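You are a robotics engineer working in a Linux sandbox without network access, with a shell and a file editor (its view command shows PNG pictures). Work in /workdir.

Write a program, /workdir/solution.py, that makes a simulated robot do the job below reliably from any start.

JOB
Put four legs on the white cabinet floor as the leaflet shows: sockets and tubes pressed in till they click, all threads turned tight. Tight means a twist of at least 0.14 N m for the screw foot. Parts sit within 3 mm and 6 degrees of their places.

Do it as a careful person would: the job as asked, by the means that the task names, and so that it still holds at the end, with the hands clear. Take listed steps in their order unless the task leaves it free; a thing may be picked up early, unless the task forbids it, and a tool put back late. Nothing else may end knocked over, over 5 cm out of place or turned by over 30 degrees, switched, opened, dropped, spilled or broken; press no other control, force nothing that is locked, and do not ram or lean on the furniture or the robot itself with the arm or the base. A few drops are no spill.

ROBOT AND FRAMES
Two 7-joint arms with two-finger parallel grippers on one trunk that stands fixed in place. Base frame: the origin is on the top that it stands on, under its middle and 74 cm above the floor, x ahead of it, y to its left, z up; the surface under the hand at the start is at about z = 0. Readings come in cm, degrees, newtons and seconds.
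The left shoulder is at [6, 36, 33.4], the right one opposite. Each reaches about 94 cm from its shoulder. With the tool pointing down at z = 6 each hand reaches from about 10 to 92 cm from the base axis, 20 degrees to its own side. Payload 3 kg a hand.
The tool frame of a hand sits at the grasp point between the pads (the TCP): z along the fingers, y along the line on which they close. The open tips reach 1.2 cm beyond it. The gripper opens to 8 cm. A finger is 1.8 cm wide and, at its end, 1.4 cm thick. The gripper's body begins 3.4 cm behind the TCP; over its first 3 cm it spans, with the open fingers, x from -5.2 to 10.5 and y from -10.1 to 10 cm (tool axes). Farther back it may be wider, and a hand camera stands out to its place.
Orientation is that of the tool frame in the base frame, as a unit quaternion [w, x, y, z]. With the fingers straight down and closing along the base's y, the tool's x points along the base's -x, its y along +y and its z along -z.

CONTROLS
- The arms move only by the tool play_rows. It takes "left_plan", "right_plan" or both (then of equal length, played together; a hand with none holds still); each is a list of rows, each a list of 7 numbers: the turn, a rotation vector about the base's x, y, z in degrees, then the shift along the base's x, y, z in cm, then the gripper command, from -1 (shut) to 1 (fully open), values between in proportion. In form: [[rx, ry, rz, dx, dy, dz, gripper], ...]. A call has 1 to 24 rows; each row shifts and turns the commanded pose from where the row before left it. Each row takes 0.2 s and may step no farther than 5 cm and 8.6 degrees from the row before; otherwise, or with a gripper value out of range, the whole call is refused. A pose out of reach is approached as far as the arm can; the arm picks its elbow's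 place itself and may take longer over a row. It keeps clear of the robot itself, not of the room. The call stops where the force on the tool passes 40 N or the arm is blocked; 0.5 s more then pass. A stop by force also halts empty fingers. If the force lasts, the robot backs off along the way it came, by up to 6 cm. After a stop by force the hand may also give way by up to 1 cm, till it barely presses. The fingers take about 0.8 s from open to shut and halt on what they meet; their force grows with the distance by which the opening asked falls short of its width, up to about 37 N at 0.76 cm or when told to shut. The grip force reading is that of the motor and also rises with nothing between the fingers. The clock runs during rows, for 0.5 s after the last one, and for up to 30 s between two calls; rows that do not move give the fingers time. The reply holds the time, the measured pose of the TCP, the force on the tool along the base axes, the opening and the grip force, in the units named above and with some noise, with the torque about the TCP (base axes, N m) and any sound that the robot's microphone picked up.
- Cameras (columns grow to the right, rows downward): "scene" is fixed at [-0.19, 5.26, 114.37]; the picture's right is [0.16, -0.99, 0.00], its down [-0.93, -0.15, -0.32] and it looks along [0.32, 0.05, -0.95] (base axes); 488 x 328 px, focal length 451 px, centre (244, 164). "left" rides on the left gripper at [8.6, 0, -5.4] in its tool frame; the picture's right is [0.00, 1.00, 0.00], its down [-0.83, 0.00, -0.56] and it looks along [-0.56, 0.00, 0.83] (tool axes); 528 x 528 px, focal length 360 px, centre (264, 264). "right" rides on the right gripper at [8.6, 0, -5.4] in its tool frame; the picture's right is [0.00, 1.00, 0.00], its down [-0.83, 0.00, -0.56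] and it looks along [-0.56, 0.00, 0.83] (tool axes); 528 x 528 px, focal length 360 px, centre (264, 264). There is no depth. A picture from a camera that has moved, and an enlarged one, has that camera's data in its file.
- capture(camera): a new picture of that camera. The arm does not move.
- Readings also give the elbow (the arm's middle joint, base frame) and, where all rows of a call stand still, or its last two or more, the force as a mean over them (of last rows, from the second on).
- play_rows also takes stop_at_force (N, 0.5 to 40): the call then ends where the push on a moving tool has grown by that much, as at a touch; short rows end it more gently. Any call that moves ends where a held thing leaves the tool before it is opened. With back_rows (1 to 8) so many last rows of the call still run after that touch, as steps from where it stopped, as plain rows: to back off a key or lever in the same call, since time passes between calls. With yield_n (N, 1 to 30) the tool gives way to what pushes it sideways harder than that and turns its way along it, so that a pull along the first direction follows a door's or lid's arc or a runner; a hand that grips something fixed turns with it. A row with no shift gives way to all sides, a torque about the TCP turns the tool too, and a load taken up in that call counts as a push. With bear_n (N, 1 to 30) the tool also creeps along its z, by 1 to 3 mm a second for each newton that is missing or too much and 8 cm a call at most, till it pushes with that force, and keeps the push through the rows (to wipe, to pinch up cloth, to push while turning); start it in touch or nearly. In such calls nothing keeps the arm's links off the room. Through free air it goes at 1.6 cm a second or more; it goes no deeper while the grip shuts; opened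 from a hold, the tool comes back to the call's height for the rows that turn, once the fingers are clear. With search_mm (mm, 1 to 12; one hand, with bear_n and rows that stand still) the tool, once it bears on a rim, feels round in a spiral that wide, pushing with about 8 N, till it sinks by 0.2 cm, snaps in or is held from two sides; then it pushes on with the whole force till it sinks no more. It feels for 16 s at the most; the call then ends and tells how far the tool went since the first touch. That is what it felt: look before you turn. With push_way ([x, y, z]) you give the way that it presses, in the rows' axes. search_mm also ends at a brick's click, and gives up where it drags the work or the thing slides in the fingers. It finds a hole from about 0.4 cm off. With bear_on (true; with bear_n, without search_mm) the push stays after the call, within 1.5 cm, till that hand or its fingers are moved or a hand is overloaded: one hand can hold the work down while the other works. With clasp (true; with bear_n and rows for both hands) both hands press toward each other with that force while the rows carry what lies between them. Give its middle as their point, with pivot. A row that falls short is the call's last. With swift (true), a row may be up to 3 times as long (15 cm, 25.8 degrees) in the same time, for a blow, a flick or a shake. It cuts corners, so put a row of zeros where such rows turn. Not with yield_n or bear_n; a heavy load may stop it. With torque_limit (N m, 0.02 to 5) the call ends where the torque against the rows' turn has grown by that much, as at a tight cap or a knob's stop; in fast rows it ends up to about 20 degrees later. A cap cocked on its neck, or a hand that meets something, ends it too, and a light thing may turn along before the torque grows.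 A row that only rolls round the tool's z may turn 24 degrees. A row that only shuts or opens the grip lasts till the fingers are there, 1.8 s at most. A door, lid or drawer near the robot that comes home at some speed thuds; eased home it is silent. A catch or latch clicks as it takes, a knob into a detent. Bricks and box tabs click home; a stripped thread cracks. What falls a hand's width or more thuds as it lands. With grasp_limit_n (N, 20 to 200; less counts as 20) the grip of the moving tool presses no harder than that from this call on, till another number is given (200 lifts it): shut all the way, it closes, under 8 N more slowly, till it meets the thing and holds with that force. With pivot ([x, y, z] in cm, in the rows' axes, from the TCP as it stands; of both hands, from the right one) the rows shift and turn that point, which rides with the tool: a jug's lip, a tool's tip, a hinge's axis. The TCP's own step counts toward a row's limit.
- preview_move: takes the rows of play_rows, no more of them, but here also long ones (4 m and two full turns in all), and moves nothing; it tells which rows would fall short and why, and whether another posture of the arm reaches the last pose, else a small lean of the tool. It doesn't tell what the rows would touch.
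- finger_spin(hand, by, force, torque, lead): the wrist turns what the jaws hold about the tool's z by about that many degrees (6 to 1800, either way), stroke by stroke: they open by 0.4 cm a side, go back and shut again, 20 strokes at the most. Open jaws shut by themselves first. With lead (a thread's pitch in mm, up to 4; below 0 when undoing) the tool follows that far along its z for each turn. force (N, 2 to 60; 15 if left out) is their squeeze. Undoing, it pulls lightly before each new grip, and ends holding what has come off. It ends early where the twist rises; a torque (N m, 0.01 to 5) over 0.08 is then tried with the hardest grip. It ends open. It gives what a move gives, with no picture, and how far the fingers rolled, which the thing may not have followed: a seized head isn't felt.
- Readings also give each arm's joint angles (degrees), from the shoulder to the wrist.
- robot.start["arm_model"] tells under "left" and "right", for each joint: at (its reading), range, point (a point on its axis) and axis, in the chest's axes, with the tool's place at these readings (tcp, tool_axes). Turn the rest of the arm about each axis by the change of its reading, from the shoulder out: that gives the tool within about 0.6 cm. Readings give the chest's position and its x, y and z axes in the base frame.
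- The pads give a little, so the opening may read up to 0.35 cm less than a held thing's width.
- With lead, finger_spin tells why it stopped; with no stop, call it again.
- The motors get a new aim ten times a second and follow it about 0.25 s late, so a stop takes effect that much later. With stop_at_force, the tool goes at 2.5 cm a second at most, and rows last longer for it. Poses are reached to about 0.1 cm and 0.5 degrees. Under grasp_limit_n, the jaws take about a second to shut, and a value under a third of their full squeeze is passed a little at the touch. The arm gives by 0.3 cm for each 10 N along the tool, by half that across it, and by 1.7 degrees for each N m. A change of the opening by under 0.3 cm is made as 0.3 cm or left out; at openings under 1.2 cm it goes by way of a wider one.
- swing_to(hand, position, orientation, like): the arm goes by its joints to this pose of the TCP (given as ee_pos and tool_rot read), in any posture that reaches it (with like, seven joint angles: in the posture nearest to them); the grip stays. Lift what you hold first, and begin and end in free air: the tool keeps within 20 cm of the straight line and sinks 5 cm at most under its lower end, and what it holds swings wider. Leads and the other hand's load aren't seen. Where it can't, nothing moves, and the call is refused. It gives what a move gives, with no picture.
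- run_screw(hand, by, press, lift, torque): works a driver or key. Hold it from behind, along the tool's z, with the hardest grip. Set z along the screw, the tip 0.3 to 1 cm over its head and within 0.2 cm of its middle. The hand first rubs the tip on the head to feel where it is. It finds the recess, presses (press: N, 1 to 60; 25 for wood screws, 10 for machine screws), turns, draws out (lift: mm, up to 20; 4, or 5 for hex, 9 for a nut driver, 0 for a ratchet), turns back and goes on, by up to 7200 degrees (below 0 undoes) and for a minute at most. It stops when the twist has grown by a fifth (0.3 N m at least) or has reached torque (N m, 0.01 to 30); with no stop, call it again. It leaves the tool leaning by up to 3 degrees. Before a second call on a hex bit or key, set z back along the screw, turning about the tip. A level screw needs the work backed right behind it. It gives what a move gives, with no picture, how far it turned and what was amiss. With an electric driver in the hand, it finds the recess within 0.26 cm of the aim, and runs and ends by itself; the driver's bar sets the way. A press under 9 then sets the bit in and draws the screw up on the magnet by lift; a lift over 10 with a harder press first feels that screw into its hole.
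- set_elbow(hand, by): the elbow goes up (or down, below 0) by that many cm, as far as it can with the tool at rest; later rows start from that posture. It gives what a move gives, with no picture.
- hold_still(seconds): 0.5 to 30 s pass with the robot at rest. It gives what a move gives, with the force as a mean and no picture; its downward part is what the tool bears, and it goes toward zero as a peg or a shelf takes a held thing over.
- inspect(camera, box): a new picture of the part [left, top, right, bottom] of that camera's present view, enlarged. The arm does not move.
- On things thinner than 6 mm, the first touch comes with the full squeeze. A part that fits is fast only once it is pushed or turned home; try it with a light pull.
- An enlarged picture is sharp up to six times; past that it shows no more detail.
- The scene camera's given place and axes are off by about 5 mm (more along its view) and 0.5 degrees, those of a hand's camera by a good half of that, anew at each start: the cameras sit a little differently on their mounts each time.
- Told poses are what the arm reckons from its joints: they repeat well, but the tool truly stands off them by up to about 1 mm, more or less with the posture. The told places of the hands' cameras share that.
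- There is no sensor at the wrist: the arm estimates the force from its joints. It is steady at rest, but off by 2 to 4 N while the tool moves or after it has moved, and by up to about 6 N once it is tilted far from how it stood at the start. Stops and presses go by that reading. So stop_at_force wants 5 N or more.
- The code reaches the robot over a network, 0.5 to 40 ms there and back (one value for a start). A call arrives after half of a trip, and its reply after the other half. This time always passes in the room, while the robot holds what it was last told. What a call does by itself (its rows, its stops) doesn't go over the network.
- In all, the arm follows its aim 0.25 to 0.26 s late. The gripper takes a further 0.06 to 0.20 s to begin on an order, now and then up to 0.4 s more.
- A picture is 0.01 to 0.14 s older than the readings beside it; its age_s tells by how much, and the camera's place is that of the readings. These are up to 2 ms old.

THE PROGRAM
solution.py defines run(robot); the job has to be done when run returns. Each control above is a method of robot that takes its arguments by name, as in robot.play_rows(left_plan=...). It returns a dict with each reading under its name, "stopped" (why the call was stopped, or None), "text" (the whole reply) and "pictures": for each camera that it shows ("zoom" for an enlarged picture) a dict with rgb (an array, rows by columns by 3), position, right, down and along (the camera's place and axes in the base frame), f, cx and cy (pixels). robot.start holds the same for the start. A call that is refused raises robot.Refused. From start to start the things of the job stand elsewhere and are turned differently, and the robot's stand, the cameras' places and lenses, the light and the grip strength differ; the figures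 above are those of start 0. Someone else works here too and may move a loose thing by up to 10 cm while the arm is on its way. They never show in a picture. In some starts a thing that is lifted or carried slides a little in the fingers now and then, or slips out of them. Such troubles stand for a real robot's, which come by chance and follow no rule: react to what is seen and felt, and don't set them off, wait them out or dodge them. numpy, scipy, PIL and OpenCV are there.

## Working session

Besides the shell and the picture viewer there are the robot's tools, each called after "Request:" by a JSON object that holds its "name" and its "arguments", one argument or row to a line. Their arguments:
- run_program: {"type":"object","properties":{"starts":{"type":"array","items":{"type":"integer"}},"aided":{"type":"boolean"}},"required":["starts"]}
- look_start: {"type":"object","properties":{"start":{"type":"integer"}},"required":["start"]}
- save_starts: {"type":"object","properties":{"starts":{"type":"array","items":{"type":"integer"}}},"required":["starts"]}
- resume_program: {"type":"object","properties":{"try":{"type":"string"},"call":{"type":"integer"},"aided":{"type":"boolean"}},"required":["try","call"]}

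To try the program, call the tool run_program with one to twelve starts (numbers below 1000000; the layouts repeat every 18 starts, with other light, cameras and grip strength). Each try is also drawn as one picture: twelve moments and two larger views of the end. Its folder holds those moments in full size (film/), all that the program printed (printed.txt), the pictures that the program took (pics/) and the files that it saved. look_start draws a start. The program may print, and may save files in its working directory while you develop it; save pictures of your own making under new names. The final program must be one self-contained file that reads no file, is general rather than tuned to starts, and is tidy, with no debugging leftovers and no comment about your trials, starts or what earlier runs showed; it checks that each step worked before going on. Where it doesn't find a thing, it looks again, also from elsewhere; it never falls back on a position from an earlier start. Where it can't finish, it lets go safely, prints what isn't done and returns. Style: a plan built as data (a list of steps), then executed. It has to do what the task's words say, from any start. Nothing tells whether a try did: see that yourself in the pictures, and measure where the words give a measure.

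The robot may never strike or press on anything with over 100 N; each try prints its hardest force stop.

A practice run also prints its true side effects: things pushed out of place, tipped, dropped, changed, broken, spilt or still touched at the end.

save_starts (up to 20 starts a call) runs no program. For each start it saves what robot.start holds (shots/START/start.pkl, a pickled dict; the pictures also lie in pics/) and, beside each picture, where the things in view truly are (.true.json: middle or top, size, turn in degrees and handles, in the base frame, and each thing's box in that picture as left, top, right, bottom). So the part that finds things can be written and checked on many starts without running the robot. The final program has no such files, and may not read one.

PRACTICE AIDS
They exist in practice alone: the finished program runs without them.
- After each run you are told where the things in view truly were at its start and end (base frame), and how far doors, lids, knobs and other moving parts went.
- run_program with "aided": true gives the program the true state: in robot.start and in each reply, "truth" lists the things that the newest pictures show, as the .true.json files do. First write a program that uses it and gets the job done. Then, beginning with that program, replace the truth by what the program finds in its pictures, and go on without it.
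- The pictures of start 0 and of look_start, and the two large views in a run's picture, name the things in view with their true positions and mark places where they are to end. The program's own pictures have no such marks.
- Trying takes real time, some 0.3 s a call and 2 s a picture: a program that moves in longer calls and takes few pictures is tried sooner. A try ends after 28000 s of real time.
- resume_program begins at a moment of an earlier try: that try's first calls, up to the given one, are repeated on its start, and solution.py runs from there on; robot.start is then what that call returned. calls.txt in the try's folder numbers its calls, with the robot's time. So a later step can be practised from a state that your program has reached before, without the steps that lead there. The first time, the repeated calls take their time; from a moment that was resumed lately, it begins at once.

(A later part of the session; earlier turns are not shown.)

Request:
{"name": "run_program", "arguments": {
  "starts": [128,135,137,138,126,129,130,131,134,136,142],
  "aided": true
}}

```text
start 128: the program ran to its end; ended at 1554 s after 734 calls; force stops 0; side effects: none; picture: runs/032_start128/film.png
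truly, at the start (base frame, cm): leg socket middle [23.0, 26.5, 3.8], turned -90.0 degrees; leg socket middle [25.6, 44.5, 3.6], turned -88.0 degrees; leg socket middle [24.9, -44.0, 2.0], turned -74.0 degrees; leg socket middle [26.3, -30.7, 3.8], turned 33.0 degrees; leg tube middle [34.9, 30.7, 3.2], turned -144.0 degrees; leg tube middle [16.7, 49.4, 1.7], turned 49.0 degrees; leg tube middle [2.1, -22.6, 1.7], turned -162.0 degrees; leg tube middle [37.8, -30.7, 3.2], turned 157.0 degrees; screw foot middle [41.7, 26.5, 3.8], turned -90.0 degrees; screw foot middle [46.0, 34.0, 3.8], turned -25.0 degrees; screw foot middle [41.7, -22.5, 3.8], turned -90.0 degrees; screw foot middle [49.4, -40.1, 1.9], turned 55.0 degrees; leg leaflet middle [60.7, 0.2, 13.3], turned -92.0 degrees
truly, at the end (base frame, cm): leg socket middle [36.2, -9.5, 4.3], turned -90.0 degrees; leg socket middle [21.2, -9.5, 4.3], turned -90.0 degrees; leg socket middle [21.2, 13.5, 4.3], turned -90.0 degrees; leg socket middle [36.2, 13.5, 4.3], turned 90.0 degrees; leg tube middle [36.2, 13.5, 8.3], turned 171.0 degrees; leg tube middle [21.2, 13.5, 8.3], turned -100.0 degrees; screw foot middle [36.2, 13.5, 11.7], turned -102.0 degrees; screw foot middle [21.2, 13.5, 11.7], turned -24.0 degrees; screw foot middle [36.2, -9.5, 11.7], turned -75.0 degrees; screw foot middle [21.2, -9.5, 11.7], turned -41.0 degrees
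All four legs are fitted and tight.

start 135: the program ran to its end; ended at 1510 s after 702 calls; force stops 2, the hardest at 44 N; side effects: none; picture: runs/032_start135/film.png
truly, at the start (base frame, cm): leg socket middle [28.0, 26.5, 3.8], turned -90.0 degrees; leg socket middle [28.0, 37.0, 3.8], turned -90.0 degrees; leg socket middle [26.2, -43.0, 2.0], turned -95.0 degrees; leg socket middle [20.3, -27.0, 2.9], turned 75.0 degrees; leg tube middle [42.3, 33.3, 3.2], turned -13.0 degrees; leg tube middle [34.6, 43.9, 3.2], turned -57.0 degrees; leg tube middle [42.7, -26.5, 3.2], turned -7.0 degrees; leg tube middle [52.7, -47.2, 1.7], turned 147.0 degrees; screw foot middle [46.7, 26.5, 3.8], turned -90.0 degrees; screw foot middle [51.1, 37.0, 3.8], turned 22.0 degrees; screw foot middle [46.7, -22.5, 3.8], turned -90.0 degrees; screw foot middle [54.0, -52.6, 2.3], turned 173.0 degrees; leg leaflet middle [63.3, 6.8, 13.3], turned -90.0 degrees; cabinet floor middle [33.7, 2.0, 2.4], turned -90.0 degrees; leg kit board middle [35.5, 2.0, 1.8], turned -90.0 degrees
truly, at the end (base frame, cm): leg socket middle [41.2, -9.5, 4.3], turned -90.0 degrees; leg socket middle [41.2, 13.5, 4.3], turned -90.0 degrees; leg socket middle [26.2, 13.5, 4.3], turned -90.0 degrees; leg socket middle [26.2, -9.5, 4.3], turned 90.0 degrees; leg tube middle [26.2, -9.5, 8.3], turned -75.0 degrees; leg tube middle [41.2, -9.5, 8.3], turned 90.0 degrees; leg tube middle [26.2, 13.5, 8.3], turned -120.0 degrees; leg tube middle [41.2, 13.5, 8.3], turned -71.0 degrees; screw foot middle [26.2, 13.5, 11.7], turned -71.0 degrees; screw foot middle [41.2, -9.5, 11.7], turned -23.0 degrees; screw foot middle [41.2, 13.5, 11.7], turned -62.0 degrees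; screw foot middle [26.2, -9.5, 11.7], turned 124.0 degrees
All four legs are fitted and tight.

start 137: the program ran to its end; ended at 1962 s after 1012 calls; force stops 0; side effects: none; picture: runs/032_start137/film.png
truly, at the start (base frame, cm): leg socket middle [28.0, 26.5, 3.8], turned -90.0 degrees; leg socket middle [28.0, 37.0, 3.8], turned -90.0 degrees; leg socket middle [36.0, -41.7, 2.8], turned 42.0 degrees; leg socket middle [24.3, -35.5, 3.8], turned -143.0 degrees; leg tube middle [38.0, 26.5, 5.6], turned -90.0 degrees; leg tube middle [27.2, 45.3, 3.2], turned -170.0 degrees; leg tube middle [19.6, -20.2, 3.2], turned 116.0 degrees; leg tube middle [50.3, -48.2, 1.7], turned 107.0 degrees; screw foot middle [47.8, 32.9, 3.8], turned -146.0 degrees; screw foot middle [47.3, 54.7, 2.3], turned 173.0 degrees; screw foot middle [49.9, -26.9, 3.8], turned 22.0 degrees; screw foot middle [42.1, -30.8, 3.8], turned 93.0 degrees; leg leaflet middle [65.1, 2.4, 13.3], turned -89.0 degrees
truly, at the end (base frame, cm): leg socket middle [41.2, -9.5, 4.3], turned -90.0 degrees; leg socket middle [26.2, 13.5, 4.3], turned -90.0 degrees; leg socket middle [41.2, 13.5, 4.3], turned 90.0 degrees; leg socket middle [26.2, -9.5, 4.3], turned 90.0 degrees; leg tube middle [41.2, -9.5, 8.3], turned -75.0 degrees; leg tube middle [26.2, 13.5, 8.3], turned -45.0 degrees; leg tube middle [26.2, -9.5, 8.3], turned 15.0 degrees; leg tube middle [41.2, 13.5, 8.3], turned 75.0 degrees; screw foot middle [41.2, -9.5, 11.7], turned 140.0 degrees; screw foot middle [26.2, -9.5, 11.7], turned 176.0 degrees; screw foot middle [41.2, 13.5, 11.7], turned 68.0 degrees; screw foot middle [26.2, 13.5, 11.7], turned -176.0 degrees
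Setback in "press in the near right socket": the socket cannot be put down as it is held.
Setback in "press in the far left tube": the tube slipped out of the fingers.
Setback in "press in the near right tube": the tube was not recognised from close by.
All four legs are fitted and tight.

start 138: the program ran to its end; ended at 1553 s after 742 calls; force stops 1, the hardest at 40 N; side effects: none; picture: runs/032_start138/film.png
truly, at the start (base frame, cm): leg socket middle [28.0, 36.5, 3.8], turned -90.0 degrees; leg socket middle [28.0, 47.0, 3.8], turned -90.0 degrees; leg socket middle [28.0, -12.5, 3.8], turned -90.0 degrees; leg socket middle [14.4, -19.8, 2.4], turned 152.0 degrees; leg tube middle [38.6, 40.6, 3.2], turned -89.0 degrees; leg tube middle [38.0, 53.9, 3.2], turned -95.0 degrees; leg tube middle [40.0, -8.6, 3.2], turned -94.0 degrees; leg tube middle [40.9, -29.4, 3.2], turned 75.0 degrees; screw foot middle [46.1, 39.6, 3.8], turned 151.0 degrees; screw foot middle [46.6, 54.1, 3.8], turned 179.0 degrees; screw foot middle [46.7, -17.9, 3.8], turned 111.0 degrees; screw foot middle [47.5, -29.3, 3.8], turned 120.0 degrees; leg leaflet middle [65.3, 13.7, 13.3], turned -91.0 degrees; leg kit board middle [35.5, 12.0, 1.8], turned -90.0 degrees; cabinet floor middle [33.7, 12.0, 2.4], turned -90.0 degrees
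truly, at the end (base frame, cm): leg socket middle [41.2, 23.5, 4.3], turned -90.0 degrees; leg socket middle [26.2, 23.5, 4.3], turned -90.0 degrees; leg socket middle [41.2, 0.5, 4.3], turned -90.0 degrees; leg socket middle [26.2, 0.5, 4.3], turned -90.0 degrees; leg tube middle [26.2, 23.5, 8.3], turned -150.0 degrees; leg tube middle [41.2, 0.5, 8.3], turned -163.0 degrees; leg tube middle [41.2, 23.5, 8.3], turned 89.0 degrees; screw foot middle [41.2, 23.5, 11.7], turned 106.0 degrees; screw foot middle [26.2, 0.5, 11.7], turned 75.0 degrees; screw foot middle [41.2, 0.5, 11.7], turned 111.0 degrees; screw foot middle [26.2, 23.5, 11.7], turned 149.0 degrees
All four legs are fitted and tight.

start 126: the program ran to its end; ended at 1378 s after 639 calls; force stops 0; side effects: none; picture: runs/032_start126/film.png
truly, at the start (base frame, cm): leg socket middle [28.0, 36.5, 3.8], turned -90.0 degrees; leg socket middle [30.6, 54.7, 3.6], turned -80.0 degrees; leg socket middle [28.0, -12.5, 3.8], turned -90.0 degrees; leg socket middle [21.6, -31.5, 2.8], turned -142.0 degrees; leg tube middle [39.7, 41.2, 3.2], turned -91.0 degrees; leg tube middle [49.4, 52.1, 3.2], turned -163.0 degrees; leg tube middle [35.3, -8.2, 3.2], turned 72.0 degrees; leg tube middle [38.0, -30.7, 3.2], turned 118.0 degrees; screw foot middle [46.7, 36.5, 3.8], turned -90.0 degrees; screw foot middle [50.4, 44.5, 3.8], turned -137.0 degrees; screw foot middle [49.9, -8.6, 3.8], turned 95.0 degrees; screw foot middle [47.2, -27.0, 3.8], turned 122.0 degrees; leg leaflet middle [65.3, 14.8, 13.3], turned -90.0 degrees; cabinet floor middle [33.7, 12.0, 2.4], turned -90.0 degrees; leg kit board middle [35.5, 12.0, 1.8], turned -90.0 degrees
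truly, at the end (base frame, cm): leg socket middle [26.2, 23.5, 4.3], turned -90.0 degrees; leg socket middle [41.2, 23.5, 4.3], turned -90.0 degrees; leg socket middle [41.2, 0.5, 4.3], turned -90.0 degrees; leg socket middle [26.2, 0.5, 4.3], turned 90.0 degrees; leg tube middle [26.2, 0.5, 8.3], turned -117.0 degrees; leg tube middle [41.2, 0.5, 8.3], turned 86.0 degrees; leg tube middle [26.2, 23.5, 8.3], turned -67.0 degrees; leg tube middle [41.2, 23.5, 8.3], turned -121.0 degrees; screw foot middle [26.2, 0.5, 11.7], turned -150.0 degrees; screw foot middle [41.2, 23.5, 11.7], turned -121.0 degrees; screw foot middle [41.2, 0.5, 11.7], turned 126.0 degrees; screw foot middle [26.2, 23.5, 11.7], turned 123.0 degrees
All four legs are fitted and tight.

start 129: the program ran to its end; ended at 1410 s after 639 calls; force stops 1, the hardest at 43 N; side effects: none; picture: runs/032_start129/film.png
truly, at the start (base frame, cm): leg socket middle [28.0, 36.5, 3.8], turned -90.0 degrees; leg socket middle [28.0, 47.0, 3.8], turned -90.0 degrees; leg socket middle [17.0, -16.6, 2.0], turned -179.0 degrees; leg socket middle [32.6, -20.8, 3.8], turned -128.0 degrees; leg tube middle [46.9, 40.4, 3.2], turned -85.0 degrees; leg tube middle [44.0, 53.3, 3.2], turned 171.0 degrees; leg tube middle [38.0, -12.5, 5.6], turned -90.0 degrees; leg tube middle [44.8, -29.8, 3.2], turned 75.0 degrees; screw foot middle [42.0, 33.6, 3.8], turned -141.0 degrees; screw foot middle [51.6, 52.8, 3.8], turned -140.0 degrees; screw foot middle [30.3, -9.4, 3.8], turned 161.0 degrees; screw foot middle [42.5, -22.8, 3.8], turned -86.0 degrees; leg leaflet middle [65.6, 9.7, 13.3], turned -93.0 degrees; cabinet floor middle [33.7, 12.0, 2.4], turned -90.0 degrees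; leg kit board middle [35.5, 12.0, 1.8], turned -90.0 degrees
truly, at the end (base frame, cm): leg socket middle [26.2, 23.5, 4.3], turned -90.0 degrees; leg socket middle [26.2, 0.5, 4.3], turned -90.0 degrees; leg socket middle [41.2, 23.5, 4.3], turned 90.0 degrees; leg socket middle [41.2, 0.5, 4.3], turned -90.0 degrees; leg tube middle [41.2, 23.5, 8.3], turned 45.0 degrees; leg tube middle [41.2, 0.5, 8.3], turned -90.0 degrees; leg tube middle [26.2, 23.5, 8.3], turned -47.0 degrees; screw foot middle [26.2, 23.5, 11.7], turned -125.0 degrees; screw foot middle [26.2, 0.5, 11.7], turned 130.0 degrees; screw foot middle [41.2, 23.5, 11.7], turned -139.0 degrees; screw foot middle [41.2, 0.5, 11.7], turned -101.0 degrees
All four legs are fitted and tight.

start 130: the program ran to its end; ended at 1448 s after 711 calls; force stops 0; side effects: none; picture: runs/032_start130/film.png
truly, at the start (base frame, cm): leg socket middle [28.0, 36.5, 3.8], turned -90.0 degrees; leg socket middle [29.6, 55.9, 2.8], turned -114.0 degrees; leg socket middle [17.6, -14.0, 2.8], turned 144.0 degrees; leg socket middle [23.6, -29.2, 3.5], turned 103.0 degrees; leg tube middle [49.1, 40.2, 3.2], turned -124.0 degrees; leg tube middle [38.9, 53.1, 3.2], turned -117.0 degrees; leg tube middle [33.9, -10.2, 5.6], turned 151.0 degrees; leg tube middle [38.0, -23.0, 5.6], turned -90.0 degrees; screw foot middle [46.1, 33.2, 3.8], turned -99.0 degrees; screw foot middle [49.4, 53.6, 3.8], turned -40.0 degrees; screw foot middle [41.6, -16.2, 3.8], turned 140.0 degrees; screw foot middle [49.7, -20.6, 3.8], turned 88.0 degrees; leg leaflet middle [65.7, 10.1, 13.3], turned -89.0 degrees; cabinet floor middle [33.7, 12.0, 2.4], turned -90.0 degrees; leg kit board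 middle [35.5, 12.0, 1.8], turned -90.0 degrees
truly, at the end (base frame, cm): leg socket middle [41.2, 0.5, 4.3], turned -90.0 degrees; leg socket middle [41.2, 23.5, 4.3], turned -90.0 degrees; leg socket middle [26.2, 23.5, 4.3], turned 90.0 degrees; leg socket middle [26.2, 0.5, 4.3], turned 90.0 degrees; leg tube middle [26.2, 23.5, 8.3], turned -90.0 degrees; leg tube middle [41.2, 23.5, 8.3], turned -75.0 degrees; leg tube middle [26.2, 0.5, 8.3], turned 86.0 degrees; leg tube middle [41.2, 0.5, 8.3], turned -75.0 degrees; screw foot middle [26.2, 23.5, 11.7], turned -111.0 degrees; screw foot middle [26.2, 0.5, 11.7], turned -114.0 degrees; screw foot middle [41.2, 23.5, 11.7], turned 144.0 degrees; screw foot middle [41.2, 0.5, 11.7], turned 120.0 degrees
Setback in "press in the near right tube": no tube was found.
All four legs are fitted and tight.

start 131: the program ran to its end; ended at 1488 s after 671 calls; force stops 1, the hardest at 45 N; side effects: none; picture: runs/032_start131/film.png
truly, at the start (base frame, cm): leg socket middle [28.0, 26.5, 3.8], turned -90.0 degrees; leg socket middle [29.8, 44.9, 2.8], turned 6.0 degrees; leg socket middle [18.4, -27.6, 2.8], turned -112.0 degrees; leg socket middle [28.6, -40.3, 2.8], turned 39.0 degrees; leg tube middle [38.5, 33.0, 3.2], turned 87.0 degrees; leg tube middle [22.6, 43.2, 3.2], turned 30.0 degrees; leg tube middle [38.0, -22.5, 5.6], turned -90.0 degrees; leg tube middle [38.0, -33.0, 5.6], turned -90.0 degrees; screw foot middle [42.8, 25.6, 3.8], turned -162.0 degrees; screw foot middle [44.5, 42.9, 3.8], turned -77.0 degrees; screw foot middle [46.7, -22.5, 3.8], turned -90.0 degrees; screw foot middle [49.6, -40.4, 3.8], turned -13.0 degrees; leg leaflet middle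 [65.5, 2.1, 13.3], turned -93.0 degrees; cabinet floor middle [33.7, 2.0, 2.4], turned -90.0 degrees; leg kit board middle [35.5, 2.0, 1.8], turned -90.0 degrees
truly, at the end (base frame, cm): leg socket middle [41.2, -9.5, 4.3], turned -90.0 degrees; leg socket middle [41.2, 13.5, 4.3], turned -90.0 degrees; leg socket middle [26.2, -9.5, 4.3], turned -90.0 degrees; leg socket middle [26.2, 13.5, 4.3], turned 90.0 degrees; leg tube middle [26.2, 13.5, 8.3], turned -28.0 degrees; leg tube middle [26.2, -9.5, 8.3], turned 70.0 degrees; leg tube middle [41.2, -9.5, 8.3], turned -75.0 degrees; leg tube middle [41.2, 13.5, 8.3], turned 29.0 degrees; screw foot middle [26.2, 13.5, 11.7], turned -143.0 degrees; screw foot middle [41.2, -9.5, 11.7], turned 164.0 degrees; screw foot middle [26.2, -9.5, 11.7], turned -71.0 degrees; screw foot middle [41.2, 13.5, 11.7], turned 33.0 degrees
All four legs are fitted and tight.

start 134: the program ran to its end; ended at 1530 s after 730 calls; force stops 1, the hardest at 42 N; side effects: none; picture: runs/032_start134/film.png
truly, at the start (base frame, cm): leg socket middle [28.0, 26.5, 3.8], turned -90.0 degrees; leg socket middle [36.0, 47.2, 2.0], turned 95.0 degrees; leg socket middle [18.6, -23.0, 2.8], turned 66.0 degrees; leg socket middle [27.4, -40.0, 2.9], turned -179.0 degrees; leg tube middle [40.6, 30.9, 3.2], turned -81.0 degrees; leg tube middle [46.4, 44.6, 3.2], turned 105.0 degrees; leg tube middle [41.7, -18.9, 3.2], turned -166.0 degrees; leg tube middle [42.9, -37.7, 3.2], turned 9.0 degrees; screw foot middle [47.2, 29.8, 3.8], turned -19.0 degrees; screw foot middle [46.7, 37.0, 3.8], turned -90.0 degrees; screw foot middle [49.9, -29.6, 3.8], turned 95.0 degrees; screw foot middle [51.6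, -39.8, 3.8], turned 57.0 degrees; leg leaflet middle [63.2, 4.9, 13.3], turned -90.0 degrees; cabinet floor middle [33.7, 2.0, 2.4], turned -90.0 degrees; leg kit board middle [35.5, 2.0, 1.8], turned -90.0 degrees
truly, at the end (base frame, cm): leg socket middle [41.2, -9.5, 4.3], turned -90.0 degrees; leg socket middle [41.2, 13.5, 4.3], turned 90.0 degrees; leg socket middle [26.2, 13.5, 4.3], turned -90.0 degrees; leg socket middle [26.2, -9.5, 4.3], turned 90.0 degrees; leg tube middle [26.2, -9.5, 8.3], turned 15.0 degrees; leg tube middle [26.2, 13.5, 8.3], turned -105.0 degrees; leg tube middle [41.2, 13.5, 8.3], turned -151.0 degrees; leg tube middle [41.2, -9.5, 8.3], turned 90.0 degrees; screw foot middle [41.2, -9.5, 11.7], turned -109.0 degrees; screw foot middle [26.2, 13.5, 11.7], turned 166.0 degrees; screw foot middle [26.2, -9.5, 11.7], turned 10.0 degrees; screw foot middle [41.2, 13.5, 11.7], turned 103.0 degrees
Setback in "screw in the near left foot": a foot no longer lies where it was seen.
All four legs are fitted and tight.

start 136: the program ran to its end; ended at 1782 s after 911 calls; force stops 1, the hardest at 42 N; side effects: none; picture: runs/032_start136/film.png
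truly, at the start (base frame, cm): leg socket middle [28.0, 26.5, 3.8], turned -90.0 degrees; leg socket middle [28.0, 37.0, 3.8], turned -90.0 degrees; leg socket middle [26.2, -43.1, 2.0], turned 89.0 degrees; leg socket middle [19.0, -33.1, 2.8], turned -130.0 degrees; leg tube middle [38.0, 26.5, 5.6], turned -90.0 degrees; leg tube middle [26.5, 44.3, 3.2], turned 127.0 degrees; leg tube middle [44.4, -27.1, 3.2], turned -122.0 degrees; leg tube middle [48.5, -40.3, 3.2], turned 80.0 degrees; screw foot middle [46.8, 31.8, 3.8], turned 126.0 degrees; screw foot middle [46.9, 40.9, 3.8], turned -148.0 degrees; screw foot middle [46.4, -19.2, 3.8], turned -1.0 degrees; screw foot middle [39.5, -39.5, 3.8], turned 165.0 degrees; leg leaflet middle [63.7, -0.4, 13.3], turned -90.0 degrees; cabinet floor middle [33.7, 2.0, 2.4], turned -90.0 degrees; leg kit board middle [35.5, 2.0, 1.8], turned -90.0 degrees
truly, at the end (base frame, cm): leg socket middle [41.2, -9.5, 4.3], turned -90.0 degrees; leg socket middle [41.2, 13.5, 4.3], turned -90.0 degrees; leg socket middle [26.2, 13.5, 4.3], turned 90.0 degrees; leg socket middle [26.2, -9.5, 4.3], turned 90.0 degrees; leg tube middle [41.2, -9.5, 8.3], turned -60.0 degrees; leg tube middle [26.2, 13.5, 8.3], turned -45.0 degrees; leg tube middle [26.2, -9.5, 8.3], turned 138.0 degrees; leg tube middle [41.2, 13.5, 8.3], turned -81.0 degrees; screw foot middle [26.2, 13.5, 11.7], turned 118.0 degrees; screw foot middle [41.2, -9.5, 11.7], turned 166.0 degrees; screw foot middle [41.2, 13.5, 11.7], turned -27.0 degrees; screw foot middle [26.2, -9.5, 11.7], turned 57.0 degrees
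Setback in "press in the near right socket": the fingers did not close on the socket as planned.
Setback in "press in the far left tube": the tube slipped out of the fingers.
Setback in "press in the near right tube": a foot no longer lies where it was seen.
Setback in "press in the near right tube": the tube slipped out of the fingers.
All four legs are fitted and tight.

start 142: the program ran to its end; ended at 1420 s after 671 calls; force stops 1, the hardest at 42 N; side effects: none; picture: runs/032_start142/film.png
truly, at the start (base frame, cm): leg socket middle [28.0, 36.5, 3.8], turned -90.0 degrees; leg socket middle [28.0, 47.0, 3.8], turned -90.0 degrees; leg socket middle [18.0, -22.4, 2.8], turned 16.0 degrees; leg socket middle [30.8, -29.9, 2.9], turned -7.0 degrees; leg tube middle [38.0, 36.5, 5.6], turned -90.0 degrees; leg tube middle [63.5, 40.2, 1.7], turned 8.0 degrees; leg tube middle [38.0, -12.5, 5.6], turned -90.0 degrees; leg tube middle [39.2, -27.0, 3.2], turned 71.0 degrees; screw foot middle [45.2, 32.4, 3.8], turned -180.0 degrees; screw foot middle [49.2, 51.4, 3.8], turned 174.0 degrees; screw foot middle [46.7, -12.5, 3.8], turned -90.0 degrees; screw foot middle [48.1, -29.7, 3.8], turned 131.0 degrees; leg leaflet middle [65.4, 10.5, 13.3], turned -91.0 degrees; cabinet floor middle [33.7, 12.0, 2.4], turned -90.0 degrees; leg kit board middle [35.5, 12.0, 1.8], turned -90.0 degrees
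truly, at the end (base frame, cm): leg socket middle [26.2, 23.5, 4.3], turned -90.0 degrees; leg socket middle [26.2, 0.5, 4.3], turned -90.0 degrees; leg socket middle [41.2, 23.5, 4.3], turned -90.0 degrees; leg socket middle [41.2, 0.5, 4.3], turned -90.0 degrees; leg tube middle [41.2, 23.5, 8.3], turned -120.0 degrees; leg tube middle [26.2, 0.5, 8.3], turned -84.0 degrees; leg tube middle [41.2, 0.5, 8.3], turned -75.0 degrees; leg tube middle [26.2, 23.5, 8.3], turned -73.0 degrees; screw foot middle [26.2, 0.5, 11.7], turned 150.0 degrees; screw foot middle [41.2, 23.5, 11.7], turned 159.0 degrees; screw foot middle [41.2, 0.5, 11.7], turned -61.0 degrees; screw foot middle [26.2, 23.5, 11.7], turned 162.0 degrees
All four legs are fitted and tight.
```

```bash
cd /workdir && grep -H "SETBACK\|REFUSED\|OFF POSTURE\|EASE\|SHORT\|SLID\|SHOVE\|END cpu" runs/032*/log.txt | sed 's/runs.032_start//; s/.log.txt//' | cut -c1-190; cat show.sh
```

```text
126: 462.8     REFUSED [ 90.  43. -93. 160.  74.  62. -71.] [ 45. -19. -72. 152.  -7.  55. -44.]
126: 462.8     REFUSED [ 90.  43. -93. 160.  74.  62. -71.] [ 56.  -4. -77. 154.  13.  57. -51.]
126:1374.1  END cpu 70 views 107
128: 534.2    next_grasp -> left tube [16.81 49.42  1.68] t90 q0.73 SHOVE c12.8 by [6.76 1.81 0.  ] from [-1.54 -3.    1.72] (5.0s cpu)
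128: 560.8   shove left tube [16.84 49.42  1.68] t89 q0.85 SHOVE c13.0 by [6.76 1.81 0.  ] from [-1.53 -2.99  1.72]
128:1549.9  END cpu 96 views 126
129:1405.2  END cpu 72 views 107
130: 357.6     REFUSED [ 67.  40. -92. 142.  37.  69.  95.] [112.  17. -61. 156. -74.  63. -19.]
130: 396.3    SHORT push_in left [ 0.03  0.05 -0.55] [ 98.  32. -45. 151. -71.  56. -12.]
130: 401.3    SHORT draw_back left [-0.04 -0.14  0.77] [103.  26. -39. 151. -62.  63. -15.]
130: 488.2     SETBACK in next_grasp : no tube was found view 57 call 313
130:1444.5  END cpu 75 views 123
131: 350.9    SHORT push_in left [ 0.02  0.13 -1.04] [ 69.  22.  -3. 137.   3.  20. -26.]
131: 355.7    SHORT draw_back left [ 0.   -0.17  1.1 ] [ 70.  13.  -3. 139.   1.  28. -24.]
131:1484.5  END cpu 80 views 113
134: 311.7     REFUSED [  13.    5.  -30.  153.   59.   43. -174.] [122.  17. -66. 133. -40.  74. -44.]
134: 982.3     SETBACK in recognise : a foot no longer lies where it was seen view 83 call 496
134:1526.1  END cpu 82 views 128
135:1506.7  END cpu 76 views 115
136: 204.0    SHORT push_in right [-0.01 -0.03 -1.09] [ 36.  38.  16. 108.   6.  42.  60.]
136: 208.9    SHORT draw_back right [0.43 0.3  1.6 ] [ 35.  32.  16. 109.   7.  47.  61.]
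136: 296.6    SHORT pick_up left [-0.44 -0.2  -1.15] [ 32.  65.  53.  91. -35.  43. -74.]
136: 297.4    SHORT settle_at left [-0.44 -0.2  -1.17] [ 32.  65.  53.  91. -35.  43. -74.]
136: 298.1    SHORT settle_at left [-0.44 -0.2  -1.17] [ 32.  65.  53.  91. -35.  43. -74.]
136: 298.9    SHORT settle_at left [-0.44 -0.2  -1.17] [ 32.  65.  53.  91. -35.  43. -74.]
136: 302.9    SETBACK in pick_up : the fingers did not close on the socket as planned view 38 call 191
136: 506.6     SETBACK in carry : the tube slipped out of the fingers view 67 call 330
136: 636.5     REFUSED [  84.   44. -107.  159.   42.   80.  -23.] [  71.   -2.  -30.  128.   10.  113. -170.]
136: 636.5     REFUSED [  84.   44. -107.  159.   42.   80.  -23.] [  74.   10.  -49.  136.   18.  105. -133.]
136: 673.9     SETBACK in recognise : a foot no longer lies where it was seen view 91 call 444
136: 776.5    SETBACK in pick_up : the tube slipped out of the fingers view 110 call 520
136:1552.9     REFUSED [ -21.    5.    3.  155.   58.   40. -175.] [ 23.   4.  -7. 142. -30.  68.   6.]
136:1777.5  END cpu 113 views 176
137: 292.7    look_at_load -> SLID v39 moved 1.94 hold [0.72 0.   2.63] axis [-0.75 -0.08 -0.65] q0.86 err [-0.01  0.38 -0.88] tilt 19.2/1 (0.9s cpu)
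137: 295.4     SETBACK in carry : the socket cannot be put down as it is held view 39 call 188
137: 303.1    look_at_load -> SLID v40 moved 1.89 hold [0.62 0.   1.7 ] axis [-0.51 -0.   -0.86] q0.86 err [0.09 0.05 0.09] tilt 6.6/6 (1.2s cpu)
137: 509.1     SETBACK in carry : the tube slipped out of the fingers view 69 call 333
137: 631.9     look_at_load -> SLID v97 moved 0.68 hold [-2.19  0.    1.73] axis [ 0.86 -0.   -0.52] q0.87 err [-0.03 -0.02 -0.25] tilt 1.1/1 (0.3s cpu)
137: 661.0    SHORT push_in right [-0.01  0.08 -0.94] [ 16.  36.  29. 117.  69.  45.  41.]
137: 666.1    SHORT draw_back right [ 0.19 -0.12  1.11] [ 11.  31.  27. 120.  66.  51.  42.]
137: 748.4     SETBACK in recognise : the tube was not recognised from close by view 106 call 489
137: 788.6    next_grasp -> left tube [ 2.83 -6.05  2.23] t92 q0.50 SHOVE c12.6 by [-1.81 -6.76  0.  ] from [3.87 4.77 0.8 ] (3.4s cpu)
137: 822.9   shove left tube [ 2.76 -6.22  1.67] t90 q0.69 SHOVE c13.6 by [-1.81 -6.76  0.  ] from [3.87 4.54 1.81]
137: 828.0    SHORT shove left [-0.31  0.22 -0.27] [ 29.  36.  43. 137.   6.  50.  38.]
137: 938.0     REFUSED [ -14.  -51.  104.  163. -139.  -20. -150.] [-40. -15.  88. 151. -72.  -0. -74.]
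137: 938.0     REFUSED [ -31.  -26.   93.  155.  -93.   -6. -101.] [-60.  13.  76. 141. -21.  15. -17.]
137: 938.0     REFUSED [ -31.  -26.   93.  155.  -93.   -6. -101.] [-51.   1.  81. 146. -43.   9. -43.]
137: 938.0     REFUSED [ -31.  -26.   93.  155.  -93.   -6. -101.] [-45.  -8.  85. 149. -60.   4. -62.]
137: 938.0     REFUSED [ -31.  -26.   93.  155.  -93.   -6. -101.] [-38. -17.  89. 152. -76.  -1. -82.]
137: 938.0     REFUSED [ -52.  -45.   44.  161. -105.   16.  -81.] [-84.  46.  62. 130.  40.  33.  53.]
137: 958.7     look_at_load -> SLID v137 moved 1.24 hold [-3.38  0.    1.69] axis [ 0.93 -0.   -0.38] q1.00 err [-0.    0.05 -0.02] tilt 7.7/9 (0.3s cpu)
137:1688.8     look_at_load -> SLID v177 moved 2.62 hold [-0.45  0.   -0.26] axis [-0.98 -0.    0.18] q0.92 err [0.69 1.11 0.82] tilt 70.4/90 (0.3s cpu)
137:1957.0  END cpu 152 views 197
138: 233.7    SHORT push_in right [ 0.03 -0.03 -1.17] [  29.   47.   33.  114.  -86.    4. -137.]
138: 238.3    SHORT draw_back right [-0.04  0.09  1.28] [  21.   38.   38.  124.  -80.    3. -143.]
138: 539.8     REFUSED [ -50.    1.   18.  150. -137.  -28.  113.] [ 13.  -4.   6. 148. -79.  48.  41.]
138: 539.8     REFUSED [ -50.    1.   18.  150. -137.  -28.  113.] [ -6.  -2.  10. 149. -97.  24.  63.]
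138: 539.8     REFUSED [ -50.    1.   18.  150. -137.  -28.  113.] [ -21.   -1.   12.  149. -110.    7.   80.]
138: 539.8     REFUSED [ -43.    0.   24.  149. -128.  -11.  101.] [ 38.  -6.   3. 147. -55.  81.  10.]
138: 539.8     REFUSED [ -43.    0.   24.  149. -128.  -11.  101.] [ 16.  -4.   8. 147. -75.  56.  36.]
138: 539.8     REFUSED [ -43.    0.   24.  149. -128.  -11.  101.] [ -2.  -3.  13. 148. -91.  35.  56.]
138: 539.8     REFUSED [ -43.    0.   24.  149. -128.  -11.  101.] [ -16.   -2.   17.  148. -104.   20.   71.]
138:1549.9  END cpu 88 views 123
142: 401.4    SHORT push_in right [-0.01 -0.03 -1.23] [ 48.  41.  16.  94. -35.  47. -80.]
142: 406.1    SHORT draw_back right [-0.07 -0.05  1.18] [ 48.  36.  18.  96. -33.  52. -81.]
142:1416.5  END cpu 74 views 113
#!/bin/bash
# show.sh run from to
awk -v a=$2 -v b=$3 '$1+0>=a && $1+0<=b && $1 ~ /^[0-9]+\.[0-9]$/' runs/$1/log.txt | sed 's/  */ /g; s/np.True_/T/; s/np.False_/F/; s/ ([0-9.]*s cpu)//' | awk '/REFUSED/{n++; if(n>1 && !all){last=$0; next}} !/REFUSED/{if(n>1)print "   ...",n,last; n=0} {print}' | cut -c1-${4:-200}
```

View /workdir/runs/032_start137/film.png

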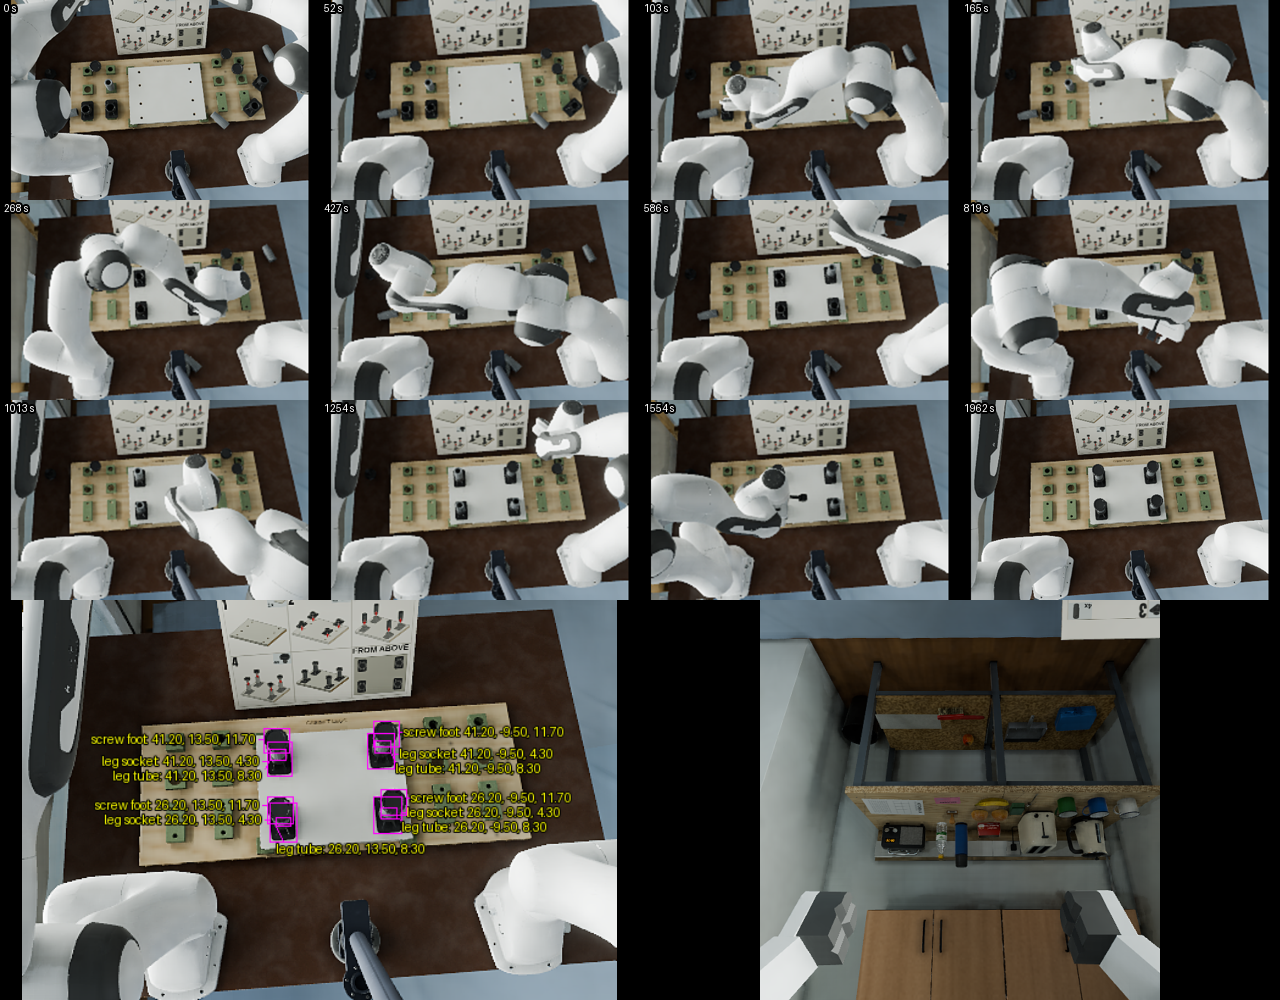

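```bash
cd /workdir && cat t_ins.py; ./show.sh 032_start136 195 215 220; echo; ./show.sh 032_start138 225 245 220; echo;  ./show.sh 032_start142 392 430 220; echo; ./show.sh 032_start131 343 380 220; echo; ./show.sh 032_start136 280 304 220
```

```text
import re,glob,sys
for f in sorted(sum([glob.glob('runs/%s_*/log.txt'%p) for p in sys.argv[2:]],[])):
    L=open(f).read().splitlines(); kind=None
    for i,l in enumerate(L):
        m=re.search(r'======== (\w+)',l)
        if m: kind=m.group(1)
        if kind==sys.argv[1] and re.search(r'play_r \[(30|9), 4\]',l):
            j=i-1
            while 'look_at_load' not in L[j]: j-=1
            err=re.search(r'err (\[.*?\])',L[j]); ax=re.search(r'axis (\[.*?\])',L[j]).group(1)
            pre=L[i-1] if 'play_r' in L[i-1] else ''
            num=lambda s:[float(x) for x in re.findall(r'-?\d+\.?\d*',s)]
            went=re.search(r'went: (\[.*?\])',l); why=re.search(r'hand\): (.*?)[\'"]',l)
            nxt=L[i+1]
            e2=re.search(r'err (\[.*?\]) tilt (\S+)',nxt); lg=[x for x in L[i+1:i+3] if 'let go' in x]
            print(f.split('/')[1][4:].ljust(8),l.split()[0].rjust(6),'ax%5.2f'%num(ax)[2],'err',err and num(err.group(1))[:2],'pre',(re.search(r'F (\[.*?\])',pre).group(1).replace('  ',' ') if pre else '-'),'SNAPPRE'*('snap' in pre),went and went.group(1),'SNAP'*('snap' in l),why and why.group(1)[:22],e2 and e2.group(2),'' if lg else 'NOT IN')
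 200.5 . play_r [10, 4] [41.4 13.38 6.08] F [8.3 6.4 7.3] o3.74 ['the right went: [0.1, -0.18, -0.03]']
 204.0 . play_r [30] [41.42 13.45 5.95] F [ 1.8 -1.6 32.4] o3.74 ['heard: snap']
 204.0 SHORT push_in right [-0.01 -0.03 -1.09] [ 36. 38. 16. 108. 6. 42. 60.]
 204.0 let go socket [41.36 13.46 4.28] t0 q0.94 tool [41.42 13.45 5.95]
 208.9 SHORT draw_back right [0.43 0.3 1.6 ] [ 35. 32. 16. 109. 7. 47. 61.]
 208.9 put_in -> (True, 'socket [41.23 13.61 4.37] t0 q0.94')
 208.9 fit_part ======== socket [-7.5 11.5 0. ] call 132
 208.9 next_grasp -> right socket [ 26.28 -43.18 2.03] t28 q0.84 fit c3.8 w3.9 z1.4 s0.0 p15 slant38 o6.1

 225.8 look_at_load -> v33 moved 0.06 hold [-0.63 0. 1.46] axis [ 0.5 0. -0.87] q1.01 err [ 0.03 0.15 -0.03] tilt 0.5/0
 230.3 . play_r [6] [26.19 23.45 6.06] F [ 1. -0.7 1.2] o3.81 ['stopped in row 7 (right hand): felt']
 233.7 . play_r [30] [26.17 23.47 5.94] F [ 1.3 -2.4 27. ] o3.81 ['heard: snap']
 233.7 SHORT push_in right [ 0.03 -0.03 -1.17] [ 29. 47. 33. 114. -86. 4. -137.]
 233.7 let go socket [26.17 23.66 4.36] t0 q1.07 tool [26.17 23.47 5.94]
 238.3 SHORT draw_back right [-0.04 0.09 1.28] [ 21. 38. 38. 124. -80. 3. -143.]
 238.3 put_in -> (True, 'socket [26.18 23.6 4.37] t0 q1.07')
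 238.3 fit_part ======== socket [ -7.5 -11.5 0. ] call 157
 238.3 next_grasp -> left socket [ 14.31 -19.87 2.44] t105 q0.65 ASIDE c9.8 w3.0 z0.5 s1.7 p90 slant21 o5.2

 397.8 . play_r [10, 4] [41.17 23.52 10.78] F [ 0.5 -0.6 1.1] o3.33 ['the right went: [0.08, -0.09, -1.66]', 'stopped in row 3 (right hand): it sank and bears again, or is held fro']
 401.4 . play_r [30] [41.16 23.56 10.66] F [ -3.1 -11.2 23.5] o3.33 ['heard: snap']
 401.4 SHORT push_in right [-0.01 -0.03 -1.23] [ 48. 41. 16. 94. -35. 47. -80.]
 401.4 let go tube [41.26 23.53 8.35] t0 q0.75 tool [41.16 23.56 10.66]
 406.1 SHORT draw_back right [-0.07 -0.05 1.18] [ 48. 36. 18. 96. -33. 52. -81.]
 406.1 put_in -> (True, 'tube [41.19 23.53 8.3 ] t0 q0.75')
 406.1 fit_part ======== tube [-7.5 11.5 0. ] call 267
 406.1 next_grasp -> left tube [ 39.14 -26.93 3.23] t91 q0.79 fit c7.2 w3.4 z1.0 s0.5 p75 slant22 o4.4
 418.3 recognise -> (T, [51, 52], 'tube [ 39.19 -26.92 3.19] t90 q0.82', 'err [-0.01 0.08 -0.01] tilt 90.3/90', 'last 0.88')
 424.4 recognise -> (T, [51, 52, 53], 'tube [ 39.21 -26.98 3.17] t90 q0.82', 'err [ 0.01 0.02 -0.03] tilt 89.8/90', 'last 0.93')
 424.4 pick_up left tube [ 39.21 -26.98 3.17] t90 q0.82 fit c7.5 w3.4 z1.0 s0.5 p75 slant21 o4.4

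 347.4 . play_r [10, 4] [26.15 -9.42 6.16] F [-1.3 -0.8 4.5] o3.81 ['the left went: [-0.09, 0.07, 0.0]', 'stopped in row 3 (left hand): it sank and bears again, or is held from']
 350.9 . play_r [30] [26.15 -9.52 5.9 ] F [-4.8 4.5 28.2] o3.81 ['heard: snap']
 350.9 SHORT push_in left [ 0.02 0.13 -1.04] [ 69. 22. -3. 137. 3. 20. -26.]
 350.9 let go socket [26.16 -9.54 4.23] t1 q0.82 tool [26.15 -9.52 5.9 ]
 355.7 SHORT draw_back left [ 0. -0.17 1.1 ] [ 70. 13. -3. 139. 1. 28. -24.]
 355.7 put_in -> (True, 'socket [26.26 -9.47 4.37] t0 q0.82')
 355.7 fit_part ======== tube [ 7.5 -11.5 0. ] call 221
 355.7 next_grasp -> left tube [ 37.98 -22.56 5.56] t2 q0.67 fit c0.8 w3.4 z2.0 s0.0 p0 slant2 o5.6
 363.9 recognise -> (T, [43, 44], 'tube [ 37.98 -22.61 5.56] t0 q0.77', 'err [-0.02 -0.11 -0.04] tilt 0.3/0', 'last 0.83')
 368.4 recognise -> (T, [43, 44, 45], 'tube [ 37.97 -22.59 5.59] t0 q0.78', 'err [-0.03 -0.09 -0.01] tilt 0.3/0', 'last 0.79')
 368.4 pick_up left tube [ 37.97 -22.59 5.59] t0 q0.78 fit c0.8 w3.4 z2.0 s0.0 p0 slant0 o5.6
 375.6 shut o3.33
 378.9 pick_up -> o3.33

 281.1 recognise -> (T, [36, 37], 'socket [ 18.98 -33.06 2.81] t21 q0.93', 'err [-0.02 0.04 0.01] tilt 21.2/22', 'last 0.84')
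 291.6 recognise -> (T, [36, 37, 38], 'socket [ 18.97 -33.06 2.83] t22 q0.87', 'err [-0.03 0.04 0.03] tilt 22.0/22', 'last 0.92')
 291.6 pick_up left socket [ 18.97 -33.06 2.83] t22 q0.87 ASIDE c8.9 w3.9 z1.8 s0.5 p-45 slant23 o6.1
 296.6 SHORT pick_up left [-0.44 -0.2 -1.15] [ 32. 65. 53. 91. -35. 43. -74.]
 297.4 SHORT settle_at left [-0.44 -0.2 -1.17] [ 32. 65. 53. 91. -35. 43. -74.]
 298.1 SHORT settle_at left [-0.44 -0.2 -1.17] [ 32. 65. 53. 91. -35. 43. -74.]
 298.9 SHORT settle_at left [-0.44 -0.2 -1.17] [ 32. 65. 53. 91. -35. 43. -74.]
 302.9 SETBACK in pick_up : the fingers did not close on the socket as planned view 38 call 191
 302.9 survey 
```

```bash
cd /workdir && ./show.sh 032_start130 20 70 200 | head -30; ./show.sh 032_start130 480 540 200; echo; ./show.sh 032_start137 270 312 200; echo; ./show.sh 032_start137 735 750 200;  echo; ./show.sh 032_start137 1670 1730 200
```

```text
 481.0 . play_r [10, 4] [26.23 23.05 9.64] F [ 2.3 -0.5 3.6] o3.28 ['the left went: [-0.04, -0.25, -1.57]', 'stopped in row 3 (left hand): it sank and bears again, or is held from']
 484.0 . play_r [30] [26.24 23.19 9.48] F [ 1.3 -0.2 -1.1] o3.28 ['heard: snap', 'stopped in row 9 (left hand): felt']
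 484.0 let go tube [26.16 23.48 8.37] t0 q0.95 tool [26.24 23.19 9.48]
 488.2 put_in -> (True, 'tube [26.15 23.6 8.3 ] t0 q0.95')
 488.2 fit_part ======== tube [ -7.5 -11.5 0. ] call 313
 488.2 SETBACK in next_grasp : no tube was found view 57 call 313
 488.2 survey 
 524.3 note_parts -> views [58, 59, 60, 61, 62, 63, 64, 65, 66, 67, 68, 69]
 524.3 fit_part ======== tube [ -7.5 -11.5 0. ] call 350
 524.3 next_grasp -> left tube [ 34.07 -15.91 3.28] t91 q0.60 fit c4.6 w3.4 z3.1 s0.0 p-60 slant31 o5.6

 273.8 . play_r [6] [26.18 -9.65 7.26] F [-0.1 -2.2 -0.8] o3.79 ['stopped in row 3 (left hand): felt']
 290.9 . play_r [10, 4] [26.42 -9.65 6.98] F [ 0.4 -0.3 7.8] o3.74 ['the left went: [0.22, 0.04, -0.25]']
 292.7 look_at_load -> SLID v39 moved 1.94 hold [0.72 0. 2.63] axis [-0.75 -0.08 -0.65] q0.86 err [-0.01 0.38 -0.88] tilt 19.2/1
 295.4 SETBACK in carry : the socket cannot be put down as it is held view 39 call 188
 295.4 lay_aside 
 303.1 look_at_load -> SLID v40 moved 1.89 hold [0.62 0. 1.7 ] axis [-0.51 -0. -0.86] q0.86 err [0.09 0.05 0.09] tilt 6.6/6
 306.4 look_at_load -> v41 moved 0.09 hold [0.56 0. 1.73] axis [-0.51 -0. -0.86] q0.88 err [0.04 0.05 0.09] tilt 0.3/0
 310.6 . play_r [5] [60.45 44.07 3.93] F [-0.5 -1.2 0.4] o3.71 ['stopped in row 9 (left hand): felt']
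 310.6 let go socket [60.07 43.98 2.16] t0 q0.83 tool [60.45 44.07 3.93]

 748.4 SETBACK in recognise : the tube was not recognised from close by view 106 call 489
 748.4 survey 

1672.1 recognise -> (T, [174, 175, 176], 'foot [47.36 54.62 2.3 ] t179 q0.54', 'err [ 0.06 -0.08 -0. ] tilt 178.9/180', 'last 0.58')
1672.1 pick_up left foot [47.36 54.62 2.3 ] t179 q0.54 ASIDE c7.2 w2.0 z-1.4 s-0.0 p-120 slant60 o4.2
1679.2 shut o2.04
1682.5 pick_up -> o2.04
1682.5 lay_aside 
1688.8 look_at_load -> SLID v177 moved 2.62 hold [-0.45 0. -0.26] axis [-0.98 -0. 0.18] q0.92 err [0.69 1.11 0.82] tilt 70.4/90
1691.5 look_at_load -> v178 moved 0.03 hold [-0.46 0. -0.27] axis [-0.98 -0. 0.18] q0.62 err [0.8 0.46 1.22] tilt 89.7/109
1694.6 . play_r [15] [60.39 44.25 3.99] F [-1.9 0.9 3.3] o2.03 ['stopped in row 3 (left hand): felt']
1695.7 . play_r [5] [60.4 44.26 3.99] F [-0.7 0.6 1.6] o2.03 ['stopped in row 3 (left hand): felt']
1695.7 let go foot [60.05 44.06 4.34] t90 q0.54 tool [60.4 44.26 3.99]
1700.0 lay_aside ->
1700.0 next_grasp -> left foot [60.04 44.05 4.32] t90 q0.54 fit c4.7 w5.1 z1.5 s0.5 p-45 slant47 o7.3
1705.7 recognise -> (F, [179, 180], 'foot [61.28 45.22 1.84] t63 q0.57', 'err [ 0.08 0.12 -0.06] tilt 63.3/63', 'last 0.56')
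1712.0 recognise -> (T, [179, 180, 181], 'foot [61.24 45.21 1.86] t62 q0.58', 'err [ 0.04 0.11 -0.04] tilt 62.4/63', 'last 0.61')
1712.0 pick_up left foot [61.24 45.21 1.86] t62 q0.58 fit c2.7 w5.1 z1.5 s0.0 p-30 slant32 o7.3
1718.8 shut o5.10
1722.2 pick_up -> o5.10
```

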